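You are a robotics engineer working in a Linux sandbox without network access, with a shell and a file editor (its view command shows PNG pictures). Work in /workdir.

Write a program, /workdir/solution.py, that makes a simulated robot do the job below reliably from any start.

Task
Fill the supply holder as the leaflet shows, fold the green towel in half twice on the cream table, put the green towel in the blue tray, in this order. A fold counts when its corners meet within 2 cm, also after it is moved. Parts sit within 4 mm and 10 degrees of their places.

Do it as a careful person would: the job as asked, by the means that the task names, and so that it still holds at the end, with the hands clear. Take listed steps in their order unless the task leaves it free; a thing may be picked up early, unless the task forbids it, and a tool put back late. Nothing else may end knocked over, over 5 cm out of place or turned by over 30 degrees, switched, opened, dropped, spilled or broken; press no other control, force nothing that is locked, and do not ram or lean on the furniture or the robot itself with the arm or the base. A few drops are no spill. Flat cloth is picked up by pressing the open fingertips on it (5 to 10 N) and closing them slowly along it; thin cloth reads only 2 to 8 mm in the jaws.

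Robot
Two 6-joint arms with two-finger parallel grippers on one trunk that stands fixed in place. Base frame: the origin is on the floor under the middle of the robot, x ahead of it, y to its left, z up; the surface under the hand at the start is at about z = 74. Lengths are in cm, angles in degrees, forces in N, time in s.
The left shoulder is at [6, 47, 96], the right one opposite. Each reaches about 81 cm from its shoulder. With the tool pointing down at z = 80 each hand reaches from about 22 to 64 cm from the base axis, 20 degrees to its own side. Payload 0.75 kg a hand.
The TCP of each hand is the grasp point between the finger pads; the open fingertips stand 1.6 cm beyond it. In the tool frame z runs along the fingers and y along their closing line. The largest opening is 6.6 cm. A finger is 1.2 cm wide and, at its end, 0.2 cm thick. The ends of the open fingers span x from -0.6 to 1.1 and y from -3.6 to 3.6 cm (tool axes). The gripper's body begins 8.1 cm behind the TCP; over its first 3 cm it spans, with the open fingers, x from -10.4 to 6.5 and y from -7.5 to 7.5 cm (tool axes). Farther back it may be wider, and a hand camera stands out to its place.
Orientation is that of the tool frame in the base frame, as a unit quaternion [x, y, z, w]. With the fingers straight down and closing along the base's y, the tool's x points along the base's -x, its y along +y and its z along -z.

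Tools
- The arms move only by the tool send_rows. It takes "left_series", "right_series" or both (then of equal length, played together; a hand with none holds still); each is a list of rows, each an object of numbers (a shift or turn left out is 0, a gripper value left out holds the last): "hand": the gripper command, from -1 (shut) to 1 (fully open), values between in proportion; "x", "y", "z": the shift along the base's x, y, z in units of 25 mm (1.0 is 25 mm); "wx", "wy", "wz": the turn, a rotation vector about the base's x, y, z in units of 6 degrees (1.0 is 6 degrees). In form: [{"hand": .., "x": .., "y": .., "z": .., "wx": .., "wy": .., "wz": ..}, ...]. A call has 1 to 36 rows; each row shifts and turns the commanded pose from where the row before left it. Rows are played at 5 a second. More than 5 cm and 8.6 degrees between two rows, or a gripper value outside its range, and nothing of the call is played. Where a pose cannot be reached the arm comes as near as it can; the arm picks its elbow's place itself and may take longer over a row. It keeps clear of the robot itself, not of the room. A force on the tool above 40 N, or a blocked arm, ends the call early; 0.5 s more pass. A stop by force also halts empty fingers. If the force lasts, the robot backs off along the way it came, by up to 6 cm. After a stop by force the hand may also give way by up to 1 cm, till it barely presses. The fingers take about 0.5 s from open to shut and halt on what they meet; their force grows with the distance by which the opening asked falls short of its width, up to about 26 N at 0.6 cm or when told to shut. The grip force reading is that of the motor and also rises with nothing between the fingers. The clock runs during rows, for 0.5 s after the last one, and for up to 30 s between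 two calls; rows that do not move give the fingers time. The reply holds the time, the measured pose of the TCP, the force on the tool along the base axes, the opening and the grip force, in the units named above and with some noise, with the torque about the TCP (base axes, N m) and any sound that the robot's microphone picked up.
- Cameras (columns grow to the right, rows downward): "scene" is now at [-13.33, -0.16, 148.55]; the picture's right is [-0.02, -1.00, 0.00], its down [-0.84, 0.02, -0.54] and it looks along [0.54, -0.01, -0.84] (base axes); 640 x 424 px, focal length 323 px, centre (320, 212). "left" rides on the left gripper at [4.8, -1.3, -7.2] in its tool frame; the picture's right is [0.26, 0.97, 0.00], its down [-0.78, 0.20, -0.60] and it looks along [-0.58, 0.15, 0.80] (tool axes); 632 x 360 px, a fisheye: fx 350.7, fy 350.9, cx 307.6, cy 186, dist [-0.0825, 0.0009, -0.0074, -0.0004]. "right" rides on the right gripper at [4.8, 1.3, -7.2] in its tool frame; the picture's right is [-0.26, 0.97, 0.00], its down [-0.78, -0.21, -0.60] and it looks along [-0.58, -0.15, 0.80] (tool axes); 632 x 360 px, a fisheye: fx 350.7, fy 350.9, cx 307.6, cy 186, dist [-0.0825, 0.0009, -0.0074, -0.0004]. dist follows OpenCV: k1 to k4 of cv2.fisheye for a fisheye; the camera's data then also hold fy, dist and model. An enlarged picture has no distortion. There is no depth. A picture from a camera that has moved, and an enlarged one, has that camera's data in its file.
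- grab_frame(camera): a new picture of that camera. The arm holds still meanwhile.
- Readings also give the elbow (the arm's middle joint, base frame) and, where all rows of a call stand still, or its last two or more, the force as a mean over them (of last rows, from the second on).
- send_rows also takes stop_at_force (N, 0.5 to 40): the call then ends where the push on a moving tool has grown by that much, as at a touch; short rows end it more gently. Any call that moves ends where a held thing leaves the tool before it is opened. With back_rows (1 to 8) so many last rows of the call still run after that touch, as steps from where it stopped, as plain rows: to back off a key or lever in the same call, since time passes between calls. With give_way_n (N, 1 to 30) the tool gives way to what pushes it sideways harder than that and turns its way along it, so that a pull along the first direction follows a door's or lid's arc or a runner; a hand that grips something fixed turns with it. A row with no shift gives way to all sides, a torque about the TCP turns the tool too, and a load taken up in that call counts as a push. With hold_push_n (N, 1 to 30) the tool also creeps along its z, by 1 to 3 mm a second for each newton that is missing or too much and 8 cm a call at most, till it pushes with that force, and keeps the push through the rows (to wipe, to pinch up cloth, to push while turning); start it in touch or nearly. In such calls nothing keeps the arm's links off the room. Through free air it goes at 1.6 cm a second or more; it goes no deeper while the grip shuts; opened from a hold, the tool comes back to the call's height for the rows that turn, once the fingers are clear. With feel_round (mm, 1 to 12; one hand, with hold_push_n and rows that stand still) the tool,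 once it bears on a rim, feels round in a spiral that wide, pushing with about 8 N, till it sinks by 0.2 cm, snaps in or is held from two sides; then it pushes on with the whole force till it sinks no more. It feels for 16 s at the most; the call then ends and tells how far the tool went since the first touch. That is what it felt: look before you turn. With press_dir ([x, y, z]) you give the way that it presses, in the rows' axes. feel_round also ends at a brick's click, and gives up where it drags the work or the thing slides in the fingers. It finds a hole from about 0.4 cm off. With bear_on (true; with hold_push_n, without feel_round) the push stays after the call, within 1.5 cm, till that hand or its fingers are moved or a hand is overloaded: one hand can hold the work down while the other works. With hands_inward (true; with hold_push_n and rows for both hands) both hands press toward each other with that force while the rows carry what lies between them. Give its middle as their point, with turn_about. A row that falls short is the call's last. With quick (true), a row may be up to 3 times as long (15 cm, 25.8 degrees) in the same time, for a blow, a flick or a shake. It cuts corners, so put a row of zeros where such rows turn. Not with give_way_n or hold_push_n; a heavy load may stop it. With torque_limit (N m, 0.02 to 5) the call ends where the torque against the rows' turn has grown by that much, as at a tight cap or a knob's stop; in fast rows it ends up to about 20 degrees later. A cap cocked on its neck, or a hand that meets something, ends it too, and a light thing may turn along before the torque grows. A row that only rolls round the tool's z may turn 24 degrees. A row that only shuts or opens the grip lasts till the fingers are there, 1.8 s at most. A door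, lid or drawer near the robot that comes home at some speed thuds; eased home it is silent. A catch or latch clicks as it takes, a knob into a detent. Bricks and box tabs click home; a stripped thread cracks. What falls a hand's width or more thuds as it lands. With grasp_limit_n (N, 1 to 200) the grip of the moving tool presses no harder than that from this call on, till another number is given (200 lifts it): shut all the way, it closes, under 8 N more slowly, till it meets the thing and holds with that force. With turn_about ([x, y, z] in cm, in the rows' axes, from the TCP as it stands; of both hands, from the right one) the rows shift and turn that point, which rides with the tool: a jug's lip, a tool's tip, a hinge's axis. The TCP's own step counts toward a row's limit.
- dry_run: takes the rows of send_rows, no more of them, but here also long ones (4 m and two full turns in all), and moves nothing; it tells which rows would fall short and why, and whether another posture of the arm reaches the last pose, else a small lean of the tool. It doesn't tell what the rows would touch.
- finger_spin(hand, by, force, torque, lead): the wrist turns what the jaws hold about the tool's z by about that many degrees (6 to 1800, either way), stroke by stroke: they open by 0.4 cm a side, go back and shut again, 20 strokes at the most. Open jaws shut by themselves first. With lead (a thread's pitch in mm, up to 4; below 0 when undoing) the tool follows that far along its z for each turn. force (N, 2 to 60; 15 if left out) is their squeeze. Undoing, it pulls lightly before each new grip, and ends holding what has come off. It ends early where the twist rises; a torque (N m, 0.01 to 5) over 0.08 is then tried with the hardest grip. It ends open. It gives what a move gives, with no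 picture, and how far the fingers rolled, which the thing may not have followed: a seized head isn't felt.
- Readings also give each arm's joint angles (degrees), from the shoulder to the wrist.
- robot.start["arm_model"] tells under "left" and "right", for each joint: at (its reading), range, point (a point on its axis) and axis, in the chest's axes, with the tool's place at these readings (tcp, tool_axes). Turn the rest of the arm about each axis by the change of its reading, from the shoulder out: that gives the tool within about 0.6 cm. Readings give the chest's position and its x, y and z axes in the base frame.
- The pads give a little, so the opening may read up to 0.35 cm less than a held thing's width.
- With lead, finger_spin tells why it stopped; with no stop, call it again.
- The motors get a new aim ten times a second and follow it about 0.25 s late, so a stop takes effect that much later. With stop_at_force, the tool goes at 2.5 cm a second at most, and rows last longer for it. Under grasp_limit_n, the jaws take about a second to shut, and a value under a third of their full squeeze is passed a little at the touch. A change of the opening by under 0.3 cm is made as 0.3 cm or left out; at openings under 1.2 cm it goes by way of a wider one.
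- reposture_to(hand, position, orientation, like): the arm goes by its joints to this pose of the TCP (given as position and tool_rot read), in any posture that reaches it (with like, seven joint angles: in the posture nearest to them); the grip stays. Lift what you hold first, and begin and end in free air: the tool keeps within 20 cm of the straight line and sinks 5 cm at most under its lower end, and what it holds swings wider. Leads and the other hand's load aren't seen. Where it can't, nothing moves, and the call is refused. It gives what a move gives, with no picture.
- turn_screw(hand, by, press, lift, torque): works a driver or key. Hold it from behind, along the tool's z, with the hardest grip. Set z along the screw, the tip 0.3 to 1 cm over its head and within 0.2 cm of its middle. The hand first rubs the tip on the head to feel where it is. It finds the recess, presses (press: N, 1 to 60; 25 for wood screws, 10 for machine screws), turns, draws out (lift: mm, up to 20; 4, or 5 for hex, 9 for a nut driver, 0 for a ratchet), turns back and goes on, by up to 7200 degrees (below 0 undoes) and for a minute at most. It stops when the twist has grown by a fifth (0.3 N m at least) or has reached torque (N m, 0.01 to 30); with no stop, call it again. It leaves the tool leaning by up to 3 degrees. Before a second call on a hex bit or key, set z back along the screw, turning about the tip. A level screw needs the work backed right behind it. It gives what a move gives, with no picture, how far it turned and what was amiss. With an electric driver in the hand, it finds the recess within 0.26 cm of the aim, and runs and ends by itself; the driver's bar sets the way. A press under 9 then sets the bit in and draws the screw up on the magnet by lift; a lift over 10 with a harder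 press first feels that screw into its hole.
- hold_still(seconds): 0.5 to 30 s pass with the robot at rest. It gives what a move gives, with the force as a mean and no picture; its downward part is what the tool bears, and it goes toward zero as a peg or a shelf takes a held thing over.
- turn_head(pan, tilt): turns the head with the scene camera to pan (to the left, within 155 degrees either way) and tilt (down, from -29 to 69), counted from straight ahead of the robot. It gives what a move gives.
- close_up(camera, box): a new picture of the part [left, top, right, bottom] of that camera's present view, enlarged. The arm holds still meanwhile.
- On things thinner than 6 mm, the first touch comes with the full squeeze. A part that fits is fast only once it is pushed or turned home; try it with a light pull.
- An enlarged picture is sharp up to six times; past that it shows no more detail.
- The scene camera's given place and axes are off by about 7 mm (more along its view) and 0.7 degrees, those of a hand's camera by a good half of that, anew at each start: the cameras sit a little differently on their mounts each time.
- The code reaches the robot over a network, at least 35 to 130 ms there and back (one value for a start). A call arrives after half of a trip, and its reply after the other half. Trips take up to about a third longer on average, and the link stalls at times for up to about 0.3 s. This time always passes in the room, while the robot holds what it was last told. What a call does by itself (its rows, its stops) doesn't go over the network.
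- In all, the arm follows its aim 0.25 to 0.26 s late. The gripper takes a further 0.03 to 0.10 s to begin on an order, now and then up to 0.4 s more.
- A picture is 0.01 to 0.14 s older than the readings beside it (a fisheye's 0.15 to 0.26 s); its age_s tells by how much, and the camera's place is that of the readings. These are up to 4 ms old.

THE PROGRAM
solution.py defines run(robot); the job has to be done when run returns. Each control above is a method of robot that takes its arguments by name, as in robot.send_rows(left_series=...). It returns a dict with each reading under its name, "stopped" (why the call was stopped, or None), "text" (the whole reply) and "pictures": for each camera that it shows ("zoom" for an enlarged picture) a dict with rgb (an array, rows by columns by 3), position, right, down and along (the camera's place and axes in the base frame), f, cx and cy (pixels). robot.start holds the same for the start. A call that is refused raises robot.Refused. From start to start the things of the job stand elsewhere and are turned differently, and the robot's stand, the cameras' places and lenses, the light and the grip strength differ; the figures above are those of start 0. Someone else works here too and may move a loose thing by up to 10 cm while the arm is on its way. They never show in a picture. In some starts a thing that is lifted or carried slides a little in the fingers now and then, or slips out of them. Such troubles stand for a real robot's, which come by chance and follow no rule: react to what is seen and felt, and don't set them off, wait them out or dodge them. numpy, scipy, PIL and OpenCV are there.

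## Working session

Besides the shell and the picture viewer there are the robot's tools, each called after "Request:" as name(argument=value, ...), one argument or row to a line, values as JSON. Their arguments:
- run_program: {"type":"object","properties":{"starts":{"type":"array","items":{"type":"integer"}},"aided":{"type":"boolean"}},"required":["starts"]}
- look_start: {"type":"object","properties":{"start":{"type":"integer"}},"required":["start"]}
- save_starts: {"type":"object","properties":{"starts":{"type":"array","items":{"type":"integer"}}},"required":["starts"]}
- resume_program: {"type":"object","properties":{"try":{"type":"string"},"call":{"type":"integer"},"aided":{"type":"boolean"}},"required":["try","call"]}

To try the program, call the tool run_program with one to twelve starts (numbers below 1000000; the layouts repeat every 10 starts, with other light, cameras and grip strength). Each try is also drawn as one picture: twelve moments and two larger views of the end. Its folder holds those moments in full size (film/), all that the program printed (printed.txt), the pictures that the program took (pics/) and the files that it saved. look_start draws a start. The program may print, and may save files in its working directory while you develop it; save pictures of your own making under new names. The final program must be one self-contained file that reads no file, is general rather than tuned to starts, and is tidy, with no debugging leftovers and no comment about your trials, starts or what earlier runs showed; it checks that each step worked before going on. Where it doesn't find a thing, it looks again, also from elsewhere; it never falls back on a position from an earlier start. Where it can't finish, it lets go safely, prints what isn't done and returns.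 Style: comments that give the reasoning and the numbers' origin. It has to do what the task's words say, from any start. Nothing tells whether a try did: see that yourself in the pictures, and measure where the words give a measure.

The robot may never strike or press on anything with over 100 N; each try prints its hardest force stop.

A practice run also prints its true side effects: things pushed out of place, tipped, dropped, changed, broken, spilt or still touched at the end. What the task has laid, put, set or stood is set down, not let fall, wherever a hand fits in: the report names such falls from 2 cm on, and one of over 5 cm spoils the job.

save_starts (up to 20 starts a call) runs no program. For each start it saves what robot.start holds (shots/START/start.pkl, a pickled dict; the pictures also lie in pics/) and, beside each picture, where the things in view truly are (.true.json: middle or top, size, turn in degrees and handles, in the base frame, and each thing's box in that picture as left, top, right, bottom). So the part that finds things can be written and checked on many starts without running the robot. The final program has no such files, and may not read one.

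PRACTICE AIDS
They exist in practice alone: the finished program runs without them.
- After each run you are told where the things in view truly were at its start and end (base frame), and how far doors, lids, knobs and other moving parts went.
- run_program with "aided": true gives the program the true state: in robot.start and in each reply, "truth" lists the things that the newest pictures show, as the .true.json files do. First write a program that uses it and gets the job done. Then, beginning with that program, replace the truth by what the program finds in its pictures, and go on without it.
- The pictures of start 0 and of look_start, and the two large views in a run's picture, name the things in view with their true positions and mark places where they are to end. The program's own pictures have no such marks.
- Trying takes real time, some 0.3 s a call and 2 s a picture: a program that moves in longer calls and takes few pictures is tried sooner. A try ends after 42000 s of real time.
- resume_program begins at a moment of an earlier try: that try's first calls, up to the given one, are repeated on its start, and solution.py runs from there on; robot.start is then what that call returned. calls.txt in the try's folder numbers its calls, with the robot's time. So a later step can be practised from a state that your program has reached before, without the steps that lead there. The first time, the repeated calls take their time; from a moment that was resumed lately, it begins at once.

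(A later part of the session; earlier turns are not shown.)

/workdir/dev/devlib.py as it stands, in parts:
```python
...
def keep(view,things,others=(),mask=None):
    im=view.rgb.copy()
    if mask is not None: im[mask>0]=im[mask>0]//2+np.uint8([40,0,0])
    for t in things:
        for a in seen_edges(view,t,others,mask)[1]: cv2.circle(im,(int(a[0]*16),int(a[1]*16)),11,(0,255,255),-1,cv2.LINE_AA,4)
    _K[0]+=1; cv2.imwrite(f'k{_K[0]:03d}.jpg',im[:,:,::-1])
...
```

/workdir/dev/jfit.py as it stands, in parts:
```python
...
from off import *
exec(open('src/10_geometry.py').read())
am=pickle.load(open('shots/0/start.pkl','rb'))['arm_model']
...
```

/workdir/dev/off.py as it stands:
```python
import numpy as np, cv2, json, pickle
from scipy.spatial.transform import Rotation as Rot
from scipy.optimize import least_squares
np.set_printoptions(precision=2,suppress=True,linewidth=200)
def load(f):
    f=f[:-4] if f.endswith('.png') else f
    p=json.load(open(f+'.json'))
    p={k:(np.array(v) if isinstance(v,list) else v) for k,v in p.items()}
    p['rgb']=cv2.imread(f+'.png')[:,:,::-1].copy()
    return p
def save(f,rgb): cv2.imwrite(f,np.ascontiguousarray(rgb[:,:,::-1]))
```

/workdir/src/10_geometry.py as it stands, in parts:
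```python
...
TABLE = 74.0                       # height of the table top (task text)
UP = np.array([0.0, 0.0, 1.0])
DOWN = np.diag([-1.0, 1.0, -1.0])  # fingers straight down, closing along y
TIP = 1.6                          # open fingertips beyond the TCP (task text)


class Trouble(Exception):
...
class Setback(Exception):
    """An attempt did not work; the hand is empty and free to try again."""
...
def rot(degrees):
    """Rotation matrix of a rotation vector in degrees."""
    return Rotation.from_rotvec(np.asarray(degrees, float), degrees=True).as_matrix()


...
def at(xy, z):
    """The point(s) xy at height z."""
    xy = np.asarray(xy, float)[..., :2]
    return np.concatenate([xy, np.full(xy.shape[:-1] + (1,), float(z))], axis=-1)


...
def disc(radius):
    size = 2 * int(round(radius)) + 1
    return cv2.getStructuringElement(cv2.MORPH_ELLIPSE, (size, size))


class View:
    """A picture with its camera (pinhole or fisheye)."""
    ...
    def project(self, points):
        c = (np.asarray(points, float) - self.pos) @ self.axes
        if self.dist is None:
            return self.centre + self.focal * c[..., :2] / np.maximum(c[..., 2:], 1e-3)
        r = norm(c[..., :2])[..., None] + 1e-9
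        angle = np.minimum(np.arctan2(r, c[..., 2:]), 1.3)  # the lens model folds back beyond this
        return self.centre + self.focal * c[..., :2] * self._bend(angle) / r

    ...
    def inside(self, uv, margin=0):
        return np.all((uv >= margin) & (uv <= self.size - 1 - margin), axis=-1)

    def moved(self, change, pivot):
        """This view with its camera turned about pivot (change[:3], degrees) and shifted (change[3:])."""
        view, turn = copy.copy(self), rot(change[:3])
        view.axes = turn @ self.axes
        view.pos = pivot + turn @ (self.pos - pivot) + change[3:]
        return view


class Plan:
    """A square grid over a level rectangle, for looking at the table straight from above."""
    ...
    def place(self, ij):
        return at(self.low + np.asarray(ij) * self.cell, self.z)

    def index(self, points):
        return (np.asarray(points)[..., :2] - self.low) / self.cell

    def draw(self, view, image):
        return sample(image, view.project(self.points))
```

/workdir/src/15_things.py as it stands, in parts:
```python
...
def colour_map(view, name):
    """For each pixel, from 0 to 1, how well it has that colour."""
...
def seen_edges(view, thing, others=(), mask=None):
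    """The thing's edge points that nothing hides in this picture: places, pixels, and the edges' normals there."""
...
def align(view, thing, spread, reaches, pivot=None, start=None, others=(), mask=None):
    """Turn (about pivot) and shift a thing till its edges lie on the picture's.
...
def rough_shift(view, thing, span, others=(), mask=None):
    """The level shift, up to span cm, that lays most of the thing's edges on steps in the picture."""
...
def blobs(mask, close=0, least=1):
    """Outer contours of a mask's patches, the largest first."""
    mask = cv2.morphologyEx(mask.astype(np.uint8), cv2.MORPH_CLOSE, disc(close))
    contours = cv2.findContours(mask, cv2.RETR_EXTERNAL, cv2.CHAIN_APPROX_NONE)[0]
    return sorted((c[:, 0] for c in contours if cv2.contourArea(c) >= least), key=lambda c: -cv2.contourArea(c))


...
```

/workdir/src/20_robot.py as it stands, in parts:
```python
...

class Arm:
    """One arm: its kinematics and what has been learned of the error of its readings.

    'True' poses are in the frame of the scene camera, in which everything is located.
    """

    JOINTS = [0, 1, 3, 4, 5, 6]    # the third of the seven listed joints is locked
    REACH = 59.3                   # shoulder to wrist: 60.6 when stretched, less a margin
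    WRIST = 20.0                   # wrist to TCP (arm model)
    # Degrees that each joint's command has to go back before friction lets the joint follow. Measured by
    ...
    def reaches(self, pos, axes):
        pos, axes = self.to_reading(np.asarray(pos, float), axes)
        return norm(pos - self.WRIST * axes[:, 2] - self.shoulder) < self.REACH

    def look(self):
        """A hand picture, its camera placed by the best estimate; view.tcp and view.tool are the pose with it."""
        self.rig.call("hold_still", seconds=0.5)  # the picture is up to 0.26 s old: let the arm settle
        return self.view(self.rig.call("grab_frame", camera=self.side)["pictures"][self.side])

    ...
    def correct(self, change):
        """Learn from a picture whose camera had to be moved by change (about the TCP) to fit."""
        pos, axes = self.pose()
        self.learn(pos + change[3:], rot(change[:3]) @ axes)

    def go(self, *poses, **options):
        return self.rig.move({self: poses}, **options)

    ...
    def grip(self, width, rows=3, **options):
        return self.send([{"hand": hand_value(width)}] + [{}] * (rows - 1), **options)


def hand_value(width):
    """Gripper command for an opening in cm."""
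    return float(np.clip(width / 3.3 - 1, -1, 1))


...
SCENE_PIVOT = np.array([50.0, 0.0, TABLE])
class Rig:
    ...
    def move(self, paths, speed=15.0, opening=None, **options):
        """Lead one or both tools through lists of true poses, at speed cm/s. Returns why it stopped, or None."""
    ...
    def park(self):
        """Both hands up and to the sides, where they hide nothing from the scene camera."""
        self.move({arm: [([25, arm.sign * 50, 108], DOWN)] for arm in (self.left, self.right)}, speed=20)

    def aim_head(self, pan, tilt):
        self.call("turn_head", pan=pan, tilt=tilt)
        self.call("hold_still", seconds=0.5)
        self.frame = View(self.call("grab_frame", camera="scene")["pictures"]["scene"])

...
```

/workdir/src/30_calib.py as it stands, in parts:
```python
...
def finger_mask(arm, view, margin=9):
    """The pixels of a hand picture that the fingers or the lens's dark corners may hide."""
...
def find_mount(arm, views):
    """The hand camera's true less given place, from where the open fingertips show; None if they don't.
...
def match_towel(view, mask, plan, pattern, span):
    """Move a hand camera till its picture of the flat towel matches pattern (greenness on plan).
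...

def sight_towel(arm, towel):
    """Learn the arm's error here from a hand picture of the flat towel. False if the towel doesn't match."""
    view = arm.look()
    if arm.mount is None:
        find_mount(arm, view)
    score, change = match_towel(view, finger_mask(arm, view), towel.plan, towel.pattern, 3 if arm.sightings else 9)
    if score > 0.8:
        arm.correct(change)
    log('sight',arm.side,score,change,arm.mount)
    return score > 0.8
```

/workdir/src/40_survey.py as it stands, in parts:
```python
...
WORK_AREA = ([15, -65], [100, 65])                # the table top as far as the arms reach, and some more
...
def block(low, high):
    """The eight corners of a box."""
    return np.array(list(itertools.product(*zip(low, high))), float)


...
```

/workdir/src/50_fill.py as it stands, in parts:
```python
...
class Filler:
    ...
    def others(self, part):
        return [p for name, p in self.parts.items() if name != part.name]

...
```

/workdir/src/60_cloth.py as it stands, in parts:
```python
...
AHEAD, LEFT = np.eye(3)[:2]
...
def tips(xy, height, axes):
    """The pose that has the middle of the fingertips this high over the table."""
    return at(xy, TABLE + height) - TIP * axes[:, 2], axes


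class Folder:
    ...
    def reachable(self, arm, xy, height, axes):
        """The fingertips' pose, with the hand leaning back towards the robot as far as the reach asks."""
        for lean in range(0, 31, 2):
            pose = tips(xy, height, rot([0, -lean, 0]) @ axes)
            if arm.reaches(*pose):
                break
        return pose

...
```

```bash
cd /workdir; cat src/60_cloth.py dev/devlib.py dev/exp18.py dev/exp25.py dev/exp29.py dev/exp31.py dev/cs.sh dev/last.sh dev/fs.sh dev/mk.sh
```

```text
# ---------------------------------------------------------------- folding the towel

AHEAD, LEFT = np.eye(3)[:2]
LAYER = 0.1                                          # thickness of the pressed cloth
PRESS = dict(hold_push_n=16, press_dir=[0, 0, -1])   # the task text asks for 5 to 10 N on flat cloth


def tips(xy, height, axes):
    """The pose that has the middle of the fingertips this high over the table."""
    return at(xy, TABLE + height) - TIP * axes[:, 2], axes


class Folder:
    """Folds the towel and takes it to the tray.

    The cloth is stiff and slippery: held by its corners it curls. So the first fold is made by lifting the
    towel along the crease, and the second by carrying one end of the taut strip over to the other.
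    """

    def __init__(self, rig, edge):
        self.rig, self.edge = rig, edge
        self.arms = (rig.left, rig.right)
        self.near = max(edge + 2.0, 32.0)   # the folded towel's near side: close to the robot, for its reach

    def reachable(self, arm, xy, height, axes):
        """The fingertips' pose, with the hand leaning back towards the robot as far as the reach asks."""
        for lean in range(0, 31, 2):
            pose = tips(xy, height, rot([0, -lean, 0]) @ axes)
            if arm.reaches(*pose):
                break
        return pose

    def carry(self, paths, speed=12):
        """Move with cloth in the fingers. A move stops when the cloth settles flatter in them, so go on from there."""
        for _ in range(4):
            arm, poses = next(iter(paths.items()))
            points = [arm.pose()[0]] + [pos for pos, _ in poses]
            stopped = self.rig.move(paths, speed)
            here = arm.pose()[0]
            log('  carried',[(a.pose()[0]-p[-1][0],a.width) for a,p in paths.items()],stopped and stopped[:50])
            if not stopped and norm(here - points[-1]) < 2.5:
                return
            leg = np.argmin([norm(here - a) + norm(b - here) - norm(b - a) for a, b in zip(points, points[1:])])
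            leg = min(leg + (not stopped), len(poses) - 1)   # no stop: that pose was out of reach
            paths = {arm: poses[leg:] for arm, poses in paths.items()}

    def touch_down(self, goals, opening):
        """Set the open fingertips of one or both hands down at these (point, tool axes) and keep them pressed."""
        def over(height):
            return {arm: [tips(point, height, axes)] for arm, (point, axes) in goals.items()}

        self.rig.move(over(5), 17, opening)
        self.rig.move(over(2.2), 8)
        self.rig.move(over(1.1), 5)
        still = {f"{arm.side}_series": [{}] * 6 for arm in goals}
        self.rig.call("send_rows", **still, bear_on=True, **PRESS)
        # Half a degree of tilt leaves one finger in the air; giving way to the torque brings both to bear.
        self.rig.call("send_rows", **still, bear_on=True, give_way_n=3, **PRESS)
        log('  level',[(tipof(a)-at(g[0],TABLE),rotvec(a.pose()[1]@g[1].T),a.reading('force'),a.reading('ft_torque')) for a,g in goals.items()])

    def close(self, arms, opening, steps=np.zeros((11, 6))):
        """Shut the pressed fingers slowly, while the hand makes these steps (turn, shift)."""
        rows = [{"hand": hand_value(w), **row(step)} for w, step in zip(np.linspace(opening, 0, 12)[1:], steps)]
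        if self.rig.call("send_rows", **{f"{arm.side}_series": rows + [{}] for arm in arms}, grasp_limit_n=200, **PRESS)["stopped"]:
            self.rig.call("send_rows", **{f"{arm.side}_series": [{"hand": -1}] for arm in arms})
        log('  shut',[(tipof(a),a.width,rotvec(a.pose()[1]@DOWN.T)) for a in arms])

    def sweep(self, edge, inward, axes, opening, layers, shove=0.0):
        """Gather all layers at an edge: the outer finger slides on the bare table and pushes them against the
        inner one, which stands still on them. Pinched from above, only the top layer would come."""
        arm, across = self.rig.right, np.cross(inward, UP)
        gaps = np.linspace(opening, 0, 12)
        tilts = np.minimum(np.degrees(np.arctan2(layers * LAYER, gaps)), 8)
        axes = rot(across * tilts[0]) @ axes
        self.touch_down({arm: (edge + inward * (opening / 2 - 0.7), axes)}, opening)
        turns = np.diff(tilts)[:, None] * across
        shifts = (opening / 22 + shove / 3 * (np.arange(11) < 3))[:, None] * inward
        self.close([arm], opening, np.hstack([turns, shifts + np.cross(np.radians(turns), UP * TIP)]))

    def look(self, low, high):
        box = block(at(low, TABLE), at(high, TABLE + 3))
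        return Towel(self.rig.zoom(box), box)

    def calibrate(self, towel):
        """Learn the right arm's error over the flat towel, in the postures in which it will grasp it."""
        arm, x = self.rig.right, max(self.near + 6, towel.middle[0] - 8)
        for station in (((towel.middle[0] - 10, -12), 14, DOWN), ((x, -3), 9, DOWN), ((x, -15), 9, DOWN)):
            pose = self.reachable(arm, *station)
            arm.go((pose[0] + 5 * UP, pose[1]), pose, speed=17, opening=6.6)
            sight_towel(arm, towel)

    def pinch(self, towel, pitch):
        corners = towel.corners
        ends = (corners[0] + corners[3]) / 2, (corners[1] + corners[2]) / 2
        along = unit(ends[0] - ends[1])
        goals = {}
        for arm, end in zip(self.arms, ends):
            point = end - arm.sign * 3 * along - 0.0 * np.cross(along, UP)
            goals[arm] = point, rot(along * pitch) @ tool(heading(along) - 90 - arm.sign * 90)
        self.rig.move({arm: [tips(point, 14, axes), tips(point, 7, axes)] for arm, (point, axes) in goals.items()}, 17, 6.0)
        for arm in self.arms:
            sight_towel(arm, towel)
        c0=np.array(truth(self.rig,'green towel')['own_corners'])
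        self.touch_down(goals, 6.0)
        self.close(self.arms, 6.0)
        cs(self.rig,towel.middle); log('PINCH',pitch,(np.array(truth(self.rig,'green towel')['own_corners'])-c0)[[0,3,1,2],0])
        return goals

    def first_fold(self, towel):
        """Pinch the towel on its long middle line near both ends, lift it till the halves hang together,
        and lay them down away from the robot."""
        goals = self.pinch(towel, 0.5)
        if min(arm.width for arm in self.arms) < 0.15:
            raise Trouble("the towel was not caught")
        half = norm(self.arms[0].pose()[0] - self.arms[1].pose()[0]) / 2 + 0.1

        def over(arm, x, z, lean):   # x from the crease's place
            return self.reachable(arm, (self.near + 14 + x, arm.sign * half), z, rot([0, lean, 0]) @ tool(-arm.sign * 90))

        lay = [(-21, 17, 0), (-21, 14.5, 0), (-12.3, 10.3, 6), (-7.3, 5, 12)]
        self.carry({arm: [tips(point, 6, axes), tips(point, 17, axes)] + [over(arm, *p) for p in lay]
                    for arm, (point, axes) in goals.items()})
        self.carry({arm: [over(arm, -3.3, 2.5, 14), over(arm, -1.3, 1.8, 14)] for arm in self.arms})
        self.rig.call("send_rows", **{f"{arm.side}_series": [{"hand": hand_value(2.5)}, {}] for arm in self.arms})
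        self.rig.move({arm: [over(arm, 2.7, 2.5, 10), over(arm, 2.7, 10, 0)] for arm in self.arms}, 14)
        self.rig.move({arm: [([32, arm.sign * 38, 98], DOWN)] for arm in self.arms}, 17)

    def second_fold(self):
        """Take the strip's right end, draw it up till the left end lies in the middle, and carry it over to that."""
        arm = self.rig.right
        strip = self.look((self.near - 4, -26), (self.near + 20, 26))
        log('FOLD1',fold_err(self.rig),cs(self.rig)); log('  seen',strip.corners[:,:2].ravel()); keept(strip)
        ahead, left = strip.axes.T[:2]
        end = strip.edge(strip.corners[1] + 6.7 * ahead, -left)
        x = end[0]
        back = next((b for b in range(0, 30, 5) if arm.reaches(*tips((x, -3.5), 3, rot([-30, 0, 0]) @ tool(0, b)))), 30)
        self.sweep(end, left, tool(heading(ahead), back), 5.5, 2)

        def over(xy, z, lean=0):   # the hand leans to the left
            poses = [tips(xy, z, rot([-less, 0, 0]) @ tool(0, back)) for less in range(lean, lean - 20, -2)]
            return next((pose for pose in poses if arm.reaches(*pose)), poses[-1])

        self.carry({arm: [over((x, -19), 7, -10), over((x, -25), 13, -20), over((x, -29), 17, -15)]})
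        tail = self.look((x - 11, -4), (x + 11, 10))
        log('dragged',back,cs(self.rig)); log('  seen',tail.corners[:,:2].ravel()); keept(tail)
        end = tail.edge(tail.corners[0] + 6.7 * AHEAD, LEFT)
        self.carry({arm: [over(end - 19.3 * LEFT, 17), over(end - 12.3 * LEFT, 11, 10), over(end - 7 * LEFT, 5.5, 25)]})
        self.carry({arm: [over(end - 3.2 * LEFT, 2.8, 30)]})
        arm.grip(6.0, rows=3)
        tcp, axes = arm.pose()
        arm.go((tcp - 2 * axes[:, 2] + 6 * UP, axes), (tcp + 12 * UP, tool(0, back)), speed=12)
        arm.go(([32, -38, 98], DOWN), speed=17)
        return end

    def transfer(self, end, tray):
        """Lift the folded towel by its open end and lay it into the tray, drawing it towards the robot."""
        arm = self.rig.right
        pack = self.look(end[:2] - [11, 26], end[:2] + [12, 6])
        log('FOLD2',cs(self.rig)); log('  seen',pack.corners[:,:2].ravel()); keept(pack)
        ahead, left = pack.axes.T[:2]
        end = pack.edge(pack.corners[0] + 4.5 * ahead, left)
        back = next((b for b in range(0, 30, 3) if arm.reaches(*tips(end - 2.5 * left, 5, rot([-8, -b, 0]) @ DOWN))), 30)
        self.sweep(end, -left, tool(heading(ahead), back), 6.5, 5, shove=2.0)
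        start = arm.pose()[0]

        def pose(xy, z, yaw, lean):
            return self.reachable(arm, xy, z, rot([0, 0, yaw]) @ rot([lean, 0, 0]).T @ tool(0, back))

        way, side = tray.axes.T[:2]
        lay = [(9.5, 22, 15), (9, 17, 20), (4.8, 11.5, 30), (0.3, 7, 35), (-4.5, 3.5, 40)]
        lay = [pose(tray.pos + x * way - 1.5 * side, z, heading(way) + 90, lean) for x, z, lean in lay]
        self.carry({arm: [pose(start, 7, 0, 0), pose(start - 5 * LEFT, 22, 0, 0)]})
        snap(self.rig,'hanging',tipof(arm)-10*UP)
        self.carry({arm: [pose((start + lay[0][0]) / 2, 24, 45, 10)] + lay[:2]})
        self.carry({arm: lay[2:]})
        snap(self.rig,'laid',tray.pos)
        arm.grip(6.0, rows=3)
        tcp, axes = arm.pose()
        arm.go((tcp - 4 * axes[:, 2] + 3 * UP, axes), (tcp - 6 * axes[:, 2] + 12 * UP, axes), speed=15)
        arm.go(([25, -50, 105], tool(90)), speed=17)
        snap(self.rig,'END',tray.pos)

# ---- dev helpers
import pickle as _pickle
LOG=open('log.txt','w')
np.set_printoptions(precision=2,suppress=True,linewidth=200)
import time as _time
_T0=_time.time()
def log(*a): print(f'[{_time.time()-_T0:.0f}]',*a,file=LOG,flush=True)
def truth(rig,name):
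    for t in rig.state.get('truth',[]):
        if t['name']==name: return t
def st(arm):
    p,R=arm.pose()
    return f"{arm.side} t={arm.rig.state['t']} p={p} w={rotvec(R@DOWN.T)} F={arm.reading('force')} width={arm.width} gf={arm.reading('gripper_force')}"
def fold_err(rig):
    t=truth(rig,'green towel');c=np.array(t['own_corners']);return f"L {c[3]-c[0]} R {c[2]-c[1]} open {t['lies_open']} top {t['top_z']}"
def tipof(a):
    p,R=a.pose(); return p+TIP*R[:,2]
_K=[0]
def keep(view,things,others=(),mask=None):
    im=view.rgb.copy()
    if mask is not None: im[mask>0]=im[mask>0]//2+np.uint8([40,0,0])
    for t in things:
        for a in seen_edges(view,t,others,mask)[1]: cv2.circle(im,(int(a[0]*16),int(a[1]*16)),11,(0,255,255),-1,cv2.LINE_AA,4)
    _K[0]+=1; cv2.imwrite(f'k{_K[0]:03d}.jpg',im[:,:,::-1])
def tpart(rig,name):
    t=next((t for t in rig.state.get('truth',[]) if all(w in t['name'] for w in name.split())),None)
    return t and (t['centre'],t['tilt'])
def tfoot(rig,part):
    t=next((t for t in rig.state.get('truth',[]) if all(w in t['name'] for w in part.name.split())),None)
    return t and (np.array(t['centre'])-[0,0,part.height/2+74.8],t['tilt'])

def cs(rig,shot=None):
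    if shot is not None: rig.zoom(shot+block([-17,-22,0],[17,22,5]))
    t=truth(rig,'green towel')
    if not t: return 'no truth'
    c=np.array(t['own_corners']);return f"{(c[0]).round(1).tolist()}+{(c[1:]-c[0]).round(1).tolist()} max {norm(c[:,None]-c[None]).max():.1f} top {t['top_z']}"
def keept(t):
    im=t.plan.draw(t.view,t.view.rgb)[90:-90,90:-90].copy()
    for a in t.plan.index(t.outline[::3])-90: im[int(np.clip(a[1],0,im.shape[0]-1)),int(np.clip(a[0],0,im.shape[1]-1))]=(255,0,0)
    _K[0]+=1; cv2.imwrite(f'k{_K[0]:03d}.jpg',np.rot90(im.transpose(1,0,2),2)[:,:,::-1])
def startup(robot):
    rig=Rig(robot)
    for a in (rig.left,rig.right): find_mount(a,a.view(robot.start['pictures'][a.side]))
    rig.park(); rig.aim_head(*HEAD_VIEWS[0]); o=rig.zoom(OVERVIEW)
    holder,tray=level_scene(rig,look_for(rig,find_holder,'holder',o),look_for(rig,find_tray,'tray',o),o.pos)
    o=o.moved(rig.scene_error,SCENE_PIVOT)
    return rig,o,holder,tray,look_for(rig,find_table_edge,'edge',o),look_for(rig,find_towel,'towel',o)

def snap(rig,name,p,r=12):
    v=rig.zoom(p+block([-r,-r,0],[r,r,3])); _K[0]+=1; cv2.imwrite(f'k{_K[0]:03d}.jpg',v.rgb[:,:,::-1]); log('SNAP',name,_K[0],cs(rig),round(rig.right.width,2),tipof(rig.right))
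def savecal(rig,**k):
    _pickle.dump(dict(k,arms=[{n:getattr(a,n,None) for n in ('sightings','weights','mount','model')} for a in (rig.left,rig.right)],err=rig.scene_error,frame={n:(v if n!='rgb' else None) for n,v in rig.frame.__dict__.items()}),open('cal.pkl','wb'))
def loadcal(robot):
    import base64
    c=_pickle.loads(base64.b64decode(CAL)); st0=dict(robot.start); st0['arm_model']={s:d['model'] for s,d in zip(('left','right'),c['arms'])}
    class R: start=st0
    rig=Rig(R); rig.robot=robot
    for a,d in zip((rig.left,rig.right),c['arms']): a.__dict__.update(d)
    rig.scene_error=c['err']; rig.frame=View.__new__(View); rig.frame.__dict__.update(c['frame'])
    return rig,c
def run(robot):
    rig=Rig(robot); rig.park(); rig.aim_head(*HEAD_VIEWS[0]); o=rig.zoom(OVERVIEW)
    holder,tray=level_scene(rig,look_for(rig,find_holder,'holder',o),look_for(rig,find_tray,'tray',o),o.pos)
    o=o.moved(rig.scene_error,SCENE_PIVOT)
    seats,leaflet=look_for(rig,find_leaflet,'leaflet',o); edge=look_for(rig,find_table_edge,'edge',o); towel=look_for(rig,find_towel,'towel',o)
    log(rig.scene_error,holder.pos,tray.pos,leaflet.pos,leaflet.half,edge,towel.middle)
    F=Filler(rig,holder,leaflet,seats); F.survey(); A=rig.left
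    A.go((at(towel.middle+[-10,12,0],90),DOWN),speed=20); sight_towel(A,towel)
    p=holder.world([0,0,12]); A.go((p,tool(0,10)))
    F.sight_holder(A.look(),list(F.parts.values()),1.4)
    F.fill()
    rig.park(); rig.zoom(holder.pos+block([-2,-12,0],[14,12,8]))
    for part in PARTS: log(part.name,tfoot(rig,part))
def run(robot):
    rig,o,holder,tray,edge,towel=startup(robot); log(edge,tray.pos,heading(tray.axes[:,0]),towel.corners[:,:2].ravel(),cs(rig))
    A=rig.left; A.go((at(towel.middle+[-10,12,0],90),DOWN),speed=20); sight_towel(A,towel)
    try:
        F=Folder(rig,edge); F.calibrate(towel)
        F.first_fold(towel); savecal(rig,edge=edge,tray=(tray.pos,tray.axes)); end=F.second_fold(); F.transfer(end,tray)
    except Trouble as e: log('TROUBLE',e)
def sight_thing(arm,view,thing,span,others=(),extra=0):
    mask=finger_mask(arm,view)|extra
    start=rough_shift(view,thing,span,others,mask)
    change,share=align(view,thing,np.array([1.5,1.5,1.5,.5,.5,.4])*span,(12,8,5,3,2,2),view.tcp,start,others,mask)
    log(' thing',change,round(share,2),len(seen_edges(view,thing,others,mask)[0])); keep(view,[thing.moved(change,view.tcp)],others,mask)
    if share>.4: arm.correct(-change)
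FLOOR=Tray.FLOOR
def push(F,rig,edge,inward,w,stroke,force,tilt,gap=0.5):
    arm=rig.right; across=np.cross(inward,UP)
    axes=rot(across*tilt)@F.reachable(arm,edge,3,tool((heading(inward)+90+45)%180-45))[1]
    p=edge+inward*(w/2-gap)
    arm.go(tips(p,9,axes),tips(p,4,axes),speed=17,opening=w); arm.go(tips(p,2.6,axes),speed=8); arm.go(tips(p,1.5,axes),speed=5)
    o=dict(hold_push_n=force,press_dir=[0,0,-1])
    arm.send([{}]*6,bear_on=True,**o); log('  down',tipof(arm)-at(p,TABLE),rotvec(arm.pose()[1]@axes.T),arm.reading('force'),arm.reading('ft_torque'))
    arm.send(arm.rows([np.r_[0,0,0,inward*stroke/8]]*8),**o); log('  slid',tipof(arm)-at(p,TABLE),rotvec(arm.pose()[1]@axes.T),arm.reading('force'))
    tcp,axes=arm.pose(); arm.go((tcp+6*UP,axes),([25,-50,100],tool(90)),speed=17)
def run(robot):
    rig,c=loadcal(robot); F=Folder(rig,c['edge']); arm=rig.right
    def pose(xy,z,yaw,lean=0): return F.reachable(arm,xy,z,rot([0,-lean,0])@tool(yaw))
    if 'pushes' in P and not P.get('move'): tray=Tray(*c['tray'])
    else:
        arm.go(([25,-50,105],tool(45)),speed=17)
        tray=look_for(rig,find_tray,'tray').levelled(); log('tray',tray.pos,heading(tray.axes[:,0]))
        for z in (14,7):
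            arm.go(pose(tray.world([-5,-5,0]),z,90),speed=17); sight_thing(arm,arm.look(),tray,1.2)
        arm.go(([32,-38,98],DOWN),speed=17)
        pack=F.look((F.near-6,-26),(F.near+20,6)); log('FOLD2',cs(rig))
        way,side=tray.axes.T[:2]; d=3
        end=pack.edge(pack.corners[0]+d*AHEAD,LEFT); start=end-5.8*LEFT
        F.sweep(end,-LEFT,pose(end,0,0)[1],6.5,5,1.5)
        lay=[pose(tray.pos+x*way-(6.8-d)*side,z,90,l) for x,z,l in P.get('lay',[(9.5,22,15),(9,17,20),(4.5,11.5,30),(0,7,35),(-4.8,3.5,40)])]
        F.carry({arm:[pose(start,7,0),pose(start-5*LEFT,22,0)]})
        F.carry({arm:[pose((start+lay[0][0])/2,24,45,10)]+lay[:2]}); F.carry({arm:lay[2:]}); snap(rig,'laid',tray.pos)
        savecal(rig,edge=c['edge'],tray=(tray.pos,tray.axes))
        arm.grip(6.0,rows=3); tcp,axes=arm.pose()
        arm.go((tcp-4*axes[:,2]+3*UP,axes),(tcp-6*axes[:,2]+12*UP,axes),speed=15)
        arm.go(([25,-50,105],tool(90)),speed=17)
    snap(rig,'END',tray.pos)
    for w,stroke,force,tilt in P['pushes']:
        cc=np.array(truth(rig,'green towel')['own_corners']); e=np.r_[cc[:,0].min(),cc[:,1].max()+2.5,TABLE]
        push(F,rig,e,AHEAD,w,stroke,force,tilt); snap(rig,f'PUSH {w} {stroke} {force}',tray.pos); log(truth(rig,'blue tray')['centre'])
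def run(robot):
    rig,c=loadcal(robot); F=Folder(rig,c['edge']); arm=rig.right; tray=Tray(*c['tray'])
    def pose(xy,z,lean=0,yaw=90): return F.reachable(arm,xy,z,rot([0,-lean,0])@tool(yaw))
    t=tipof(arm); log('start',t,cs(rig))
    if P.get('path'): F.carry({arm:[pose(t+x*AHEAD,*r) for x,*r in P['path']]},speed=8); snap(rig,'posed',tray.pos)
    n=P.get('n',1); w=P.get('w',6.0); step=np.r_[0,0,0,np.array(P.get('during',[0,0,0]))/n]
    arm.send([{"hand":hand_value(v),**row(step)} for v in np.linspace(0.6,w,n+1)[1:]]+[{}]*2)
    if P.get('mid'): snap(rig,'open',tray.pos)
    tcp,axes=arm.pose()
    arm.go((tcp-4*axes[:,2]+3*UP,axes),(tcp-6*axes[:,2]+12*UP,axes),speed=15)
    arm.go(([30,-50,100],tool(90)),speed=17); snap(rig,'END',tray.pos); log(P)
#!/bin/bash
# cloth summary: cs.sh NNN [pattern]
for d in /workdir/runs/$1_*; do echo "== $(basename $d)"; grep -E "${2:-FOLD|END|laid|shut|TROUB|dragged}" $d/log.txt | sed 's/array(//g; s/])/]/g; s/  */ /g' | cut -c1-${3:-200}; done
#!/bin/bash
# last.sh [n]: logs of the last n runs and a montage of their last pictures
cd /workdir; f=""; for d in $(ls -d runs/* | tail -${1:-1}); do echo "== $d"; grep -E "${2:-SNAP|\{}" $d/log.txt | cut -c1-190; f="$f $(ls $d/k*.jpg | tail -1)"; done; python3 mont.py pics/a.png 4 0.6 $f
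#!/bin/bash
# fill summary of run number $1
for r in /workdir/runs/$1_*; do echo $r; tail -3 $r/printed.txt 2>/dev/null | cut -c1-200; python3 - $r/log.txt <<'P'
import sys,re
out='';n=0
for l in open(sys.argv[1]):
    l=re.sub(r'^\[\d+\] ','',l.rstrip()); l=re.sub(r' +',' ',l)
    if l.startswith('=='): out+='\n'+l[3:8]; n=0
    elif l.startswith(' step'): n+=1
    elif l.startswith(' foot') and n: out+=f' n={n} '+l[6:l.index('true')]+'t'+l[l.rindex(',')+1:-1]; n=0
    elif l.startswith(' RETRY') or l.startswith('SETB'): out+=' '+l
    elif re.match(r'\w+ \w+ \(array',l): out+=' |'+l[l.index('])')-5:].replace('])','')
print(out.strip())
P
done
#!/bin/bash
# mk.sh cal exp 'python overriding P'
cd /workdir; echo "$3" > /tmp/P.py; CAL=$1 ./build.sh $2 /tmp/P.py
```

View /workdir/start0/pics/000_scene.png

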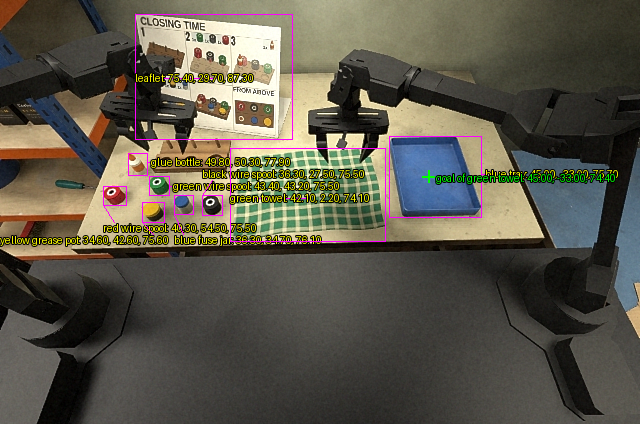

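```bash
cd /workdir; ls runs | tail -30; cat runs/047_start105/printed.txt | head -20; ls runs/047_start105; python3 -c "
import json;d=json.load(open('shots/0/pics/000_scene.true.json'));print(json.dumps(d)[:3500])"
```

```text
037_start101
037_start102
037_start107
038_start100
038_start101
038_start102
038_start107
039_start101
040_start101
041_start101
042_start101
043_start101
044_start101
045_start101
046_start101
047_start103
047_start104
047_start105
047_start106
048_start101
049_start101
050_start101
051_start101
052_start101
053_start101
054_start101
055_start101
056_start101
057_start101
058_start101
cal.pkl
calls.txt
film
film.png
k001.jpg
k002.jpg
k003.jpg
k004.jpg
k005.jpg
k006.jpg
log.txt
pics
printed.txt
solution.py
{"time_s": 0.0, "things": [{"name": "green wire spool", "centre": [43.4, 43.2, 75.5], "size": [4.4, 4.4, 3.0], "yaw": -92.0, "tilt": 0, "foot_top_z": [74.0, 77.0], "box": [149, 176, 169, 195]}, {"name": "red wire spool", "centre": [40.3, 54.5, 75.5], "size": [4.4, 4.4, 3.0], "yaw": -176.0, "tilt": 0, "foot_top_z": [74.0, 77.0], "box": [103, 186, 126, 205]}, {"name": "black wire spool", "centre": [36.3, 27.5, 75.5], "size": [4.4, 4.4, 3.0], "yaw": -26.0, "tilt": 0, "foot_top_z": [74.0, 77.0], "box": [202, 195, 222, 215]}, {"name": "glue bottle", "centre": [49.8, 50.3, 77.9], "size": [3.0, 3.0, 7.8], "yaw": -51.0, "tilt": 0, "foot_top_z": [74.0, 81.8], "box": [128, 153, 147, 175]}, {"name": "blue fuse jar", "centre": [36.3, 34.7, 76.1], "size": [3.6, 3.6, 4.2], "yaw": -118.0, "tilt": 0, "foot_top_z": [74.0, 78.2], "box": [174, 195, 193, 214]}, {"name": "yellow grease pot", "centre": [34.6, 42.6, 75.6], "size": [4.3, 4.3, 3.3], "yaw": 12.0, "tilt": 0, "foot_top_z": [74.0, 77.3], "box": [142, 202, 164, 222]}, {"name": "green towel", "centre": [42.1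, 2.2, 74.1], "corners": [[29.5, -18.2, 74.1], [57.2, -16.9, 74.1], [53.8, 23.1, 74.1], [26.1, 21.8, 74.1]], "top_z": 74.2, "own_corners": [[26.1, 21.8, 74.1], [29.5, -18.2, 74.1], [57.2, -16.9, 74.1], [53.8, 23.1, 74.1]], "lies_open": 1.0, "box": [230, 148, 385, 241]}, {"name": "cream table", "top": [60.0, 1.5, 74.0], "size": [118.0, 68.0], "yaw": -90.0}, {"name": "towel tray", "top": [45.0, -33.0, 74.4], "size": [19.4, 25.4], "yaw": -90.0}, {"name": "blue tray", "centre": [45.0, -33.0, 75.7], "size": [20.0, 26.0, 3.5], "yaw": -90.0, "tilt": 0, "foot_top_z": [74.0, 77.5], "box": [389, 136, 481, 217]}, {"name": "leaflet", "centre": [75.4, 29.7, 87.3], "size": [42.0, 19.3, 26.5], "yaw": -102.0, "tilt": 0, "foot_top_z": [74.0, 100.5], "box": [135, 14, 292, 139]}]}
```

```bash
cd /workdir; for n in 055 057 058; do cut -c1-220 runs/${n}_start101/log.txt; done; cat dev/t_mount.py dev/lib.py; cat runs/047_start105/calls.txt | cut -c1-110 | head -60; ls runs/047_start105/pics
```

```text
[1] start [ 41.44 -37.01  78.26] [39.4, -40.7, 77.9]+[[-0.7, 0.1, -0.1], [-1.0, 0.4, 0.5], [0.6, -0.1, -0.7]] max 2.1 top 80.0
[45]   carried [(array([-0.39,  0.29, -0.12]), 0.65)] None
[47] SNAP posed 1 [39.9, -40.3, 75.6]+[[-0.6, 0.2, 0.3], [-0.5, 0.5, 0.9], [0.0, -0.1, -1.1]] max 2.1 top 78.3 0.65 [ 41.56 -36.72  75.18]
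[124] SNAP END 2 [36.9, -40.8, 74.5]+[[0.4, 0.2, 0.3], [0.8, 0.4, 0.6], [1.4, 0.0, 0.0]] max 1.4 top 76.9 6.02 [ 30.13 -49.93  98.92]
[124] {'path': [(0.5, 1.3, 5)], 'n': 6, 'during': [-1, 0, 0]}
[1] start [ 41.44 -37.01  78.26] [39.4, -40.7, 77.9]+[[-0.7, 0.1, -0.1], [-1.0, 0.4, 0.5], [0.6, -0.1, -0.7]] max 2.1 top 80.0
[40]   carried [(array([-0.6 ,  0.11, -0.54]), 0.63)] None
[42] SNAP posed 1 [39.2, -40.4, 76.6]+[[-0.5, 0.2, 0.5], [-0.4, 0.4, 1.1], [0.0, 0.0, -1.0]] max 2.2 top 79.3 0.63 [ 40.83 -36.91  76.46]
[77] SNAP END 2 [34.1, -39.8, 74.5]+[[0.2, 0.0, 0.2], [0.2, 0.7, 0.5], [1.5, 0.1, 0.0]] max 1.5 top 77.3 6.02 [ 30.25 -50.06  99.04]
[77] {'path': [(0, 3.0, 3)], 'n': 1}
[0] start [ 41.44 -37.01  78.26] [39.4, -40.7, 77.9]+[[-0.7, 0.1, -0.1], [-1.0, 0.4, 0.5], [0.6, -0.1, -0.7]] max 2.1 top 80.0
[42]   carried [(array([-0.42,  0.34, -0.16]), 0.65)] None
[44] SNAP posed 1 [37.9, -40.2, 75.6]+[[-0.5, 0.2, 0.5], [-0.3, 0.5, 1.1], [-0.1, 0.0, -1.1]] max 2.3 top 78.5 0.65 [ 39.53 -36.67  75.34]
[129] SNAP END 2 [37.6, -40.9, 74.5]+[[0.5, 0.1, 0.3], [0.8, 0.4, 0.6], [1.5, 0.1, 0.0]] max 1.5 top 76.8 6.0 [ 30.19 -49.92  99.  ]
[129] {'path': [(-1.5, 2.5, 10), (-1.5, 1.5, 0)], 'n': 8, 'during': [2, 0, 0]}
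exec(open('/workdir/dev/lib.py').read())
_ls=least_squares; FIT=None
def least_squares(*a,**k):
    global FIT; FIT=_ls(*a,**k); return FIT
REL={}
for side in ('left','right'):
    r=[]
    for s in range(20):
        st=pickle.load(open(f'/workdir/shots/{s}/start.pkl','rb')); v=View(st['pictures'][side]); R=Rotation.from_quat(st[side+'_tool_rot']).as_matrix()
        r.append(np.r_[R.T@(v.pos-st[side+'_position']),rotvec(R.T@v.axes)])
    r=np.array(r); REL[side]=r.mean(0)
    if __name__=='__main__': print(side,r.mean(0),r.std(0))
class A: pass
def handview(f,side):
    v=View(load(f)); v.tool=v.axes@rot(REL[side][3:]).T; v.tcp=v.pos-v.tool@REL[side][:3]; return v
if __name__=='__main__':
 for d in sys.argv[1:]:
  for side in ('left','right'):
    fs=sorted(glob.glob(f'{d}/pics/*_{side}.png'))
    if len(fs)<3: continue
    vs=[handview(f,side) for f in fs[:4 if side=='right' else 2]]; a=A(); a.width=6.59; out=[]
    for k in range(1,len(vs)+1):
        FIT=None; m=find_mount(a,vs[:k]); out.append(f"{FIT.x} {np.abs(FIT.fun).max():.1f}" if FIT else 'None')
    print(d[-3:],side[0],' | '.join(out))
import sys,glob,pickle,json,time
sys.path.insert(0,'/workdir/dev')
from off import load,save
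for _f in sorted(glob.glob('/workdir/src/[1-8]*.py')): exec(compile(open(_f).read(),_f,'exec'))
np.set_printoptions(precision=2,suppress=True,linewidth=200)
def mkview(d):
    v=View.__new__(View); v.__dict__.update(d); v.maps={}; return v
def grid(ims,cols,f='/workdir/pics/a.png',scale=1):
    h=max(i.shape[0] for i in ims);w=max(i.shape[1] for i in ims)
    ims=[np.dstack([i]*3) if i.ndim==2 else i for i in ims]
    ims=[cv2.copyMakeBorder(i.astype('u1'),0,h-i.shape[0],0,w-i.shape[1],0) for i in ims]
    ims+=[ims[0]*0]*(-len(ims)%cols)
    m=np.vstack([np.hstack(ims[i:i+cols]) for i in range(0,len(ims),cols)])
    save(f,cv2.resize(m,None,fx=scale,fy=scale,interpolation=cv2.INTER_AREA))
def dots(im,uv,col=(0,255,255),r=0.7):
    for a in np.asarray(uv).reshape(-1,2):
        if np.all(np.abs(a)<5000): cv2.circle(im,(int(a[0]*16),int(a[1]*16)),int(r*16),col,-1,cv2.LINE_AA,4)
    return im
CC=dict(cream=(120,110,60),white=(255,255,255),wood=(200,90,200),green=(0,255,0),blue=(0,80,255),red=(255,0,0),yellow=(255,255,0),orange=(255,140,0))
def classes(v): return sum(colour_map(v,k)[...,None]*np.array(c) for k,c in CC.items()).clip(0,255)
1 4.0 s send_rows
2 5.2 s turn_head
3 6.3 s hold_still
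4 6.4 s grab_frame
5 6.6 s close_up
6 6.8 s close_up
7 7.3 s close_up
8 7.6 s close_up
9 11.2 s send_rows
10 12.4 s hold_still
11 12.5 s grab_frame
12 18.0 s send_rows
13 19.2 s hold_still
14 19.3 s grab_frame
15 23.0 s send_rows
16 24.1 s hold_still
17 24.3 s grab_frame
18 26.6 s send_rows
19 27.8 s hold_still
20 27.9 s grab_frame
21 32.9 s send_rows
22 34.0 s hold_still
23 34.1 s grab_frame
24 35.9 s hold_still
25 36.0 s grab_frame
26 37.8 s send_rows
27 38.8 s send_rows
28 39.9 s send_rows
29 42.2 s send_rows
30 44.1 s send_rows
31 50.3 s send_rows
32 50.5 s close_up
33 57.1 s send_rows
34 58.8 s send_rows
35 60.0 s send_rows
36 61.7 s send_rows
37 65.7 s send_rows
38 65.8 s close_up
39 68.5 s send_rows
40 69.5 s send_rows
41 70.6 s send_rows
42 72.5 s send_rows
43 74.3 s send_rows
44 77.3 s send_rows
45 80.1 s send_rows
46 80.2 s close_up
47 83.4 s send_rows
48 84.5 s send_rows
49 87.1 s send_rows
50 89.6 s send_rows
51 92.5 s send_rows
52 92.6 s close_up
53 95.9 s send_rows
54 96.9 s send_rows
55 98.0 s send_rows
56 99.8 s send_rows
57 101.7 s send_rows
58 104.7 s send_rows
59 107.4 s send_rows
60 108.4 s send_rows
000_left.json
000_left.png
000_right.json
000_right.png
000_scene.json
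000_scene.png
005_scene.json
005_scene.png
006_zoom.json
006_zoom.png
007_zoom.json
007_zoom.png
008_zoom.json
008_zoom.png
009_zoom.json
009_zoom.png
013_left.json
013_left.png
017_right.json
017_right.png
021_right.json
021_right.png
024_right.json
024_right.png
028_left.json
028_left.png
030_right.json
030_right.png
040_zoom.json
040_zoom.png
048_zoom.json
048_zoom.png
058_zoom.json
058_zoom.png
066_zoom.json
066_zoom.png
077_zoom.json
077_zoom.png
081_zoom.json
081_zoom.png
086_zoom.json
086_zoom.png
```

```bash
cd /workdir; cp -r src src_v1; python3 - <<'E'
import re
p='src/30_calib.py'; s=open(p).read()
s=s[:s.index('def sight_towel')]
s+='''def sight_towel(arm, towel):
    """Learn the arm's error here from a hand picture of the flat towel. False if the towel doesn't match."""
    view = arm.look()
    check_unmoved(arm.rig, towel.view, towel.outline, "green", "towel")
    score, change = match_towel(view, finger_mask(arm, view), towel.plan, towel.pattern, 3 if arm.sightings else 9)
    if score > 0.8:
        arm.correct(change)
    log('sight',arm.side,round(score,2),change) #DEV
    return score > 0.8


def first_sighting(arm, towel):
    """Find the hand camera's mount and then the arm's error, over the middle of the flat towel."""
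    views = []
    for ahead, aside in ((-7, 2), (-10, 5), (-10, 12), (-5, 8), (-12, 0)):
        arm.go(arm.reachable(towel.middle + [ahead, arm.sign * aside, 0], 14, DOWN), speed=17, opening=FULL)
        if arm.mount is None:
            views.append(arm.look())
            arm.mount = find_mount(arm, views) if len(views) > 1 else None
            log('mount',arm.side,len(views),arm.mount) #DEV
        if arm.mount is not None and sight_towel(arm, towel):
            return
    if not sight_towel(arm, towel):
        raise Setback(f"the {arm.side} hand's camera does not recognise the towel")


def sight_thing(arm, view, thing, span, others=()):
    """Learn the arm's error here, up to about span cm, from a fixed thing's edges in a hand picture."""
    mask = finger_mask(arm, view)
    start = rough_shift(view, thing, span, others, mask)
    spread = np.array([1.5, 1.5, 1.5, 0.5, 0.5, 0.4]) * span
    change, share = align(view, thing, spread, (12, 8, 5, 3, 2, 2), view.tcp, start, others, mask)
    log(' thing',type(thing).__name__,change,round(share,2),len(seen_edges(view,thing,others,mask)[0])) #DEV
    keep(view,[thing.moved(change,view.tcp)]+list(others[-1:]),others[:-1],mask) #DEV
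    if share > 0.4:
        arm.correct(-change)
    return share > 0.4


def check_unmoved(rig, before, points, colour, name):
    """Someone else may have moved the thing round these points since the scene picture before was taken.
    Its colour then shows where there was none; a hand that is now in the way only hides some of it."""
    plan = Plan(points.min(0) - 2.5, points.max(0) + 2.5, 0.2, TABLE)
    now = rig.zoom(block(plan.points[0, 0], plan.points[-1, -1]))
    was = cv2.dilate(plan.draw(before, colour_map(before, colour)), disc(2)) > 0.1
    new = (plan.draw(now, colour_map(now, colour)) > 0.7) & ~was & before.inside(before.project(plan.points))
    log('  new',name,round(new.sum()*plan.cell**2,1)) #DEV
    if new.sum() * plan.cell ** 2 > 8:
        raise Setback(f"the {name} has been moved")
'''
open(p,'w').write(s)

p='src/20_robot.py'; s=open(p).read()
s=s.replace('''class Arm:
    """One arm''','''def tips(xy, height, axes):
    """The pose that has the middle of the fingertips this high over the table."""
    return at(xy, TABLE + height) - TIP * axes[:, 2], axes


class Arm:
    """One arm''')
s=s.replace('''    def look(self):
        """A hand picture''','''    def reachable(self, xy, height, axes):
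        """The fingertips' pose, with the hand leaning back towards the robot as far as the reach asks."""
        for lean in range(0, 31, 2):
            pose = tips(xy, height, rot([0, -lean, 0]) @ axes)
            if self.reaches(*pose):
                break
        return pose

    def look(self):
        """A hand picture''')
s=s.replace("return float(np.clip(width / 3.3 - 1, -1, 1))","return float(np.clip(2 * width / FULL - 1, -1, 1))")
s=s.replace('''    def aim_head(self''','''    def withdraw(self):
        """Let go of anything in the fingers, go straight up out of the way of things, and park."""
        arms = (self.left, self.right)
        for arm in arms:
            arm.grip(FULL)
        self.move({arm: [(at(pos, max(pos[2], TABLE + 14)), axes)] for arm in arms for pos, axes in [arm.pose()]}, 12)
        self.park()

    def aim_head(self''')
open(p,'w').write(s)

p='src/10_geometry.py'; s=open(p).read()
s=s.replace('''UP = np.array([0.0, 0.0, 1.0])
''','''AHEAD, LEFT, UP = np.eye(3)
''').replace('''TIP = 1.6                          # open fingertips beyond the TCP (task text)
''','''TIP = 1.6                          # open fingertips beyond the TCP (task text)
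FULL = 6.6                         # the largest opening (task text)
''')
open(p,'w').write(s)
E
cat > dev/t_moved.py <<'E'
exec(open('/workdir/dev/lib.py').read())
def log(*a): print(*a)
class R:
    def zoom(s,p): return s.v
for d in sorted(glob.glob('/workdir/runs/047_*')+glob.glob('/workdir/runs/038_*')):
    fs=sorted(glob.glob(d+'/pics/*_zoom.png')); b=View(load(fs[3])); r=R(); r.v=View(load(fs[4]))
    plan = Plan(*WORK_AREA, 0.3, TABLE)
    c=plan.place(blobs(plan.draw(b, colour_map(b, "green")) > 0.4, close=4, least=100 / 0.09)[0])
    for dx in (0,0.5,1,2,4.6):
        r.v=View(load(fs[3])).moved(np.r_[0,0,0,dx,0,0],SCENE_PIVOT)
        try: check_unmoved(r,b,c,'green',d[-3:]+f' {dx}')
        except Setback: pass
    r.v=View(load(fs[4]))
    try: check_unmoved(r,b,c,'green','pinch')
    except Setback: pass
E
python3 dev/t_moved.py | paste - - - - - -
```

```text
  new 100 0 0.0	  new 100 0.5 1.6	  new 100 1 56.6	  new 100 2 84.0	  new 100 4.6 90.2	  new pinch 30.8
  new 101 0 0.0	  new 101 0.5 1.5	  new 101 1 57.2	  new 101 2 83.4	  new 101 4.6 79.1	  new pinch 36.6
  new 102 0 0.0	  new 102 0.5 1.0	  new 102 1 52.5	  new 102 2 82.5	  new 102 4.6 123.7	  new pinch 32.6
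  new 107 0 0.0	  new 107 0.5 1.4	  new 107 1 51.7	  new 107 2 78.6	  new 107 4.6 78.7	  new pinch 26.5
  new 103 0 0.0	  new 103 0.5 1.6	  new 103 1 58.0	  new 103 2 84.7	  new 103 4.6 85.7	  new pinch 39.1
  new 104 0 0.0	  new 104 0.5 1.0	  new 104 1 60.6	  new 104 2 85.9	  new 104 4.6 85.3	  new pinch 36.6
  new 105 0 0.0	  new 105 0.5 1.7	  new 105 1 51.8	  new 105 2 77.8	  new 105 4.6 70.7	  new pinch 34.7
  new 106 0 0.0	  new 106 0.5 1.8	  new 106 1 56.1	  new 106 2 82.4	  new 106 4.6 81.2	  new pinch 43.3
```

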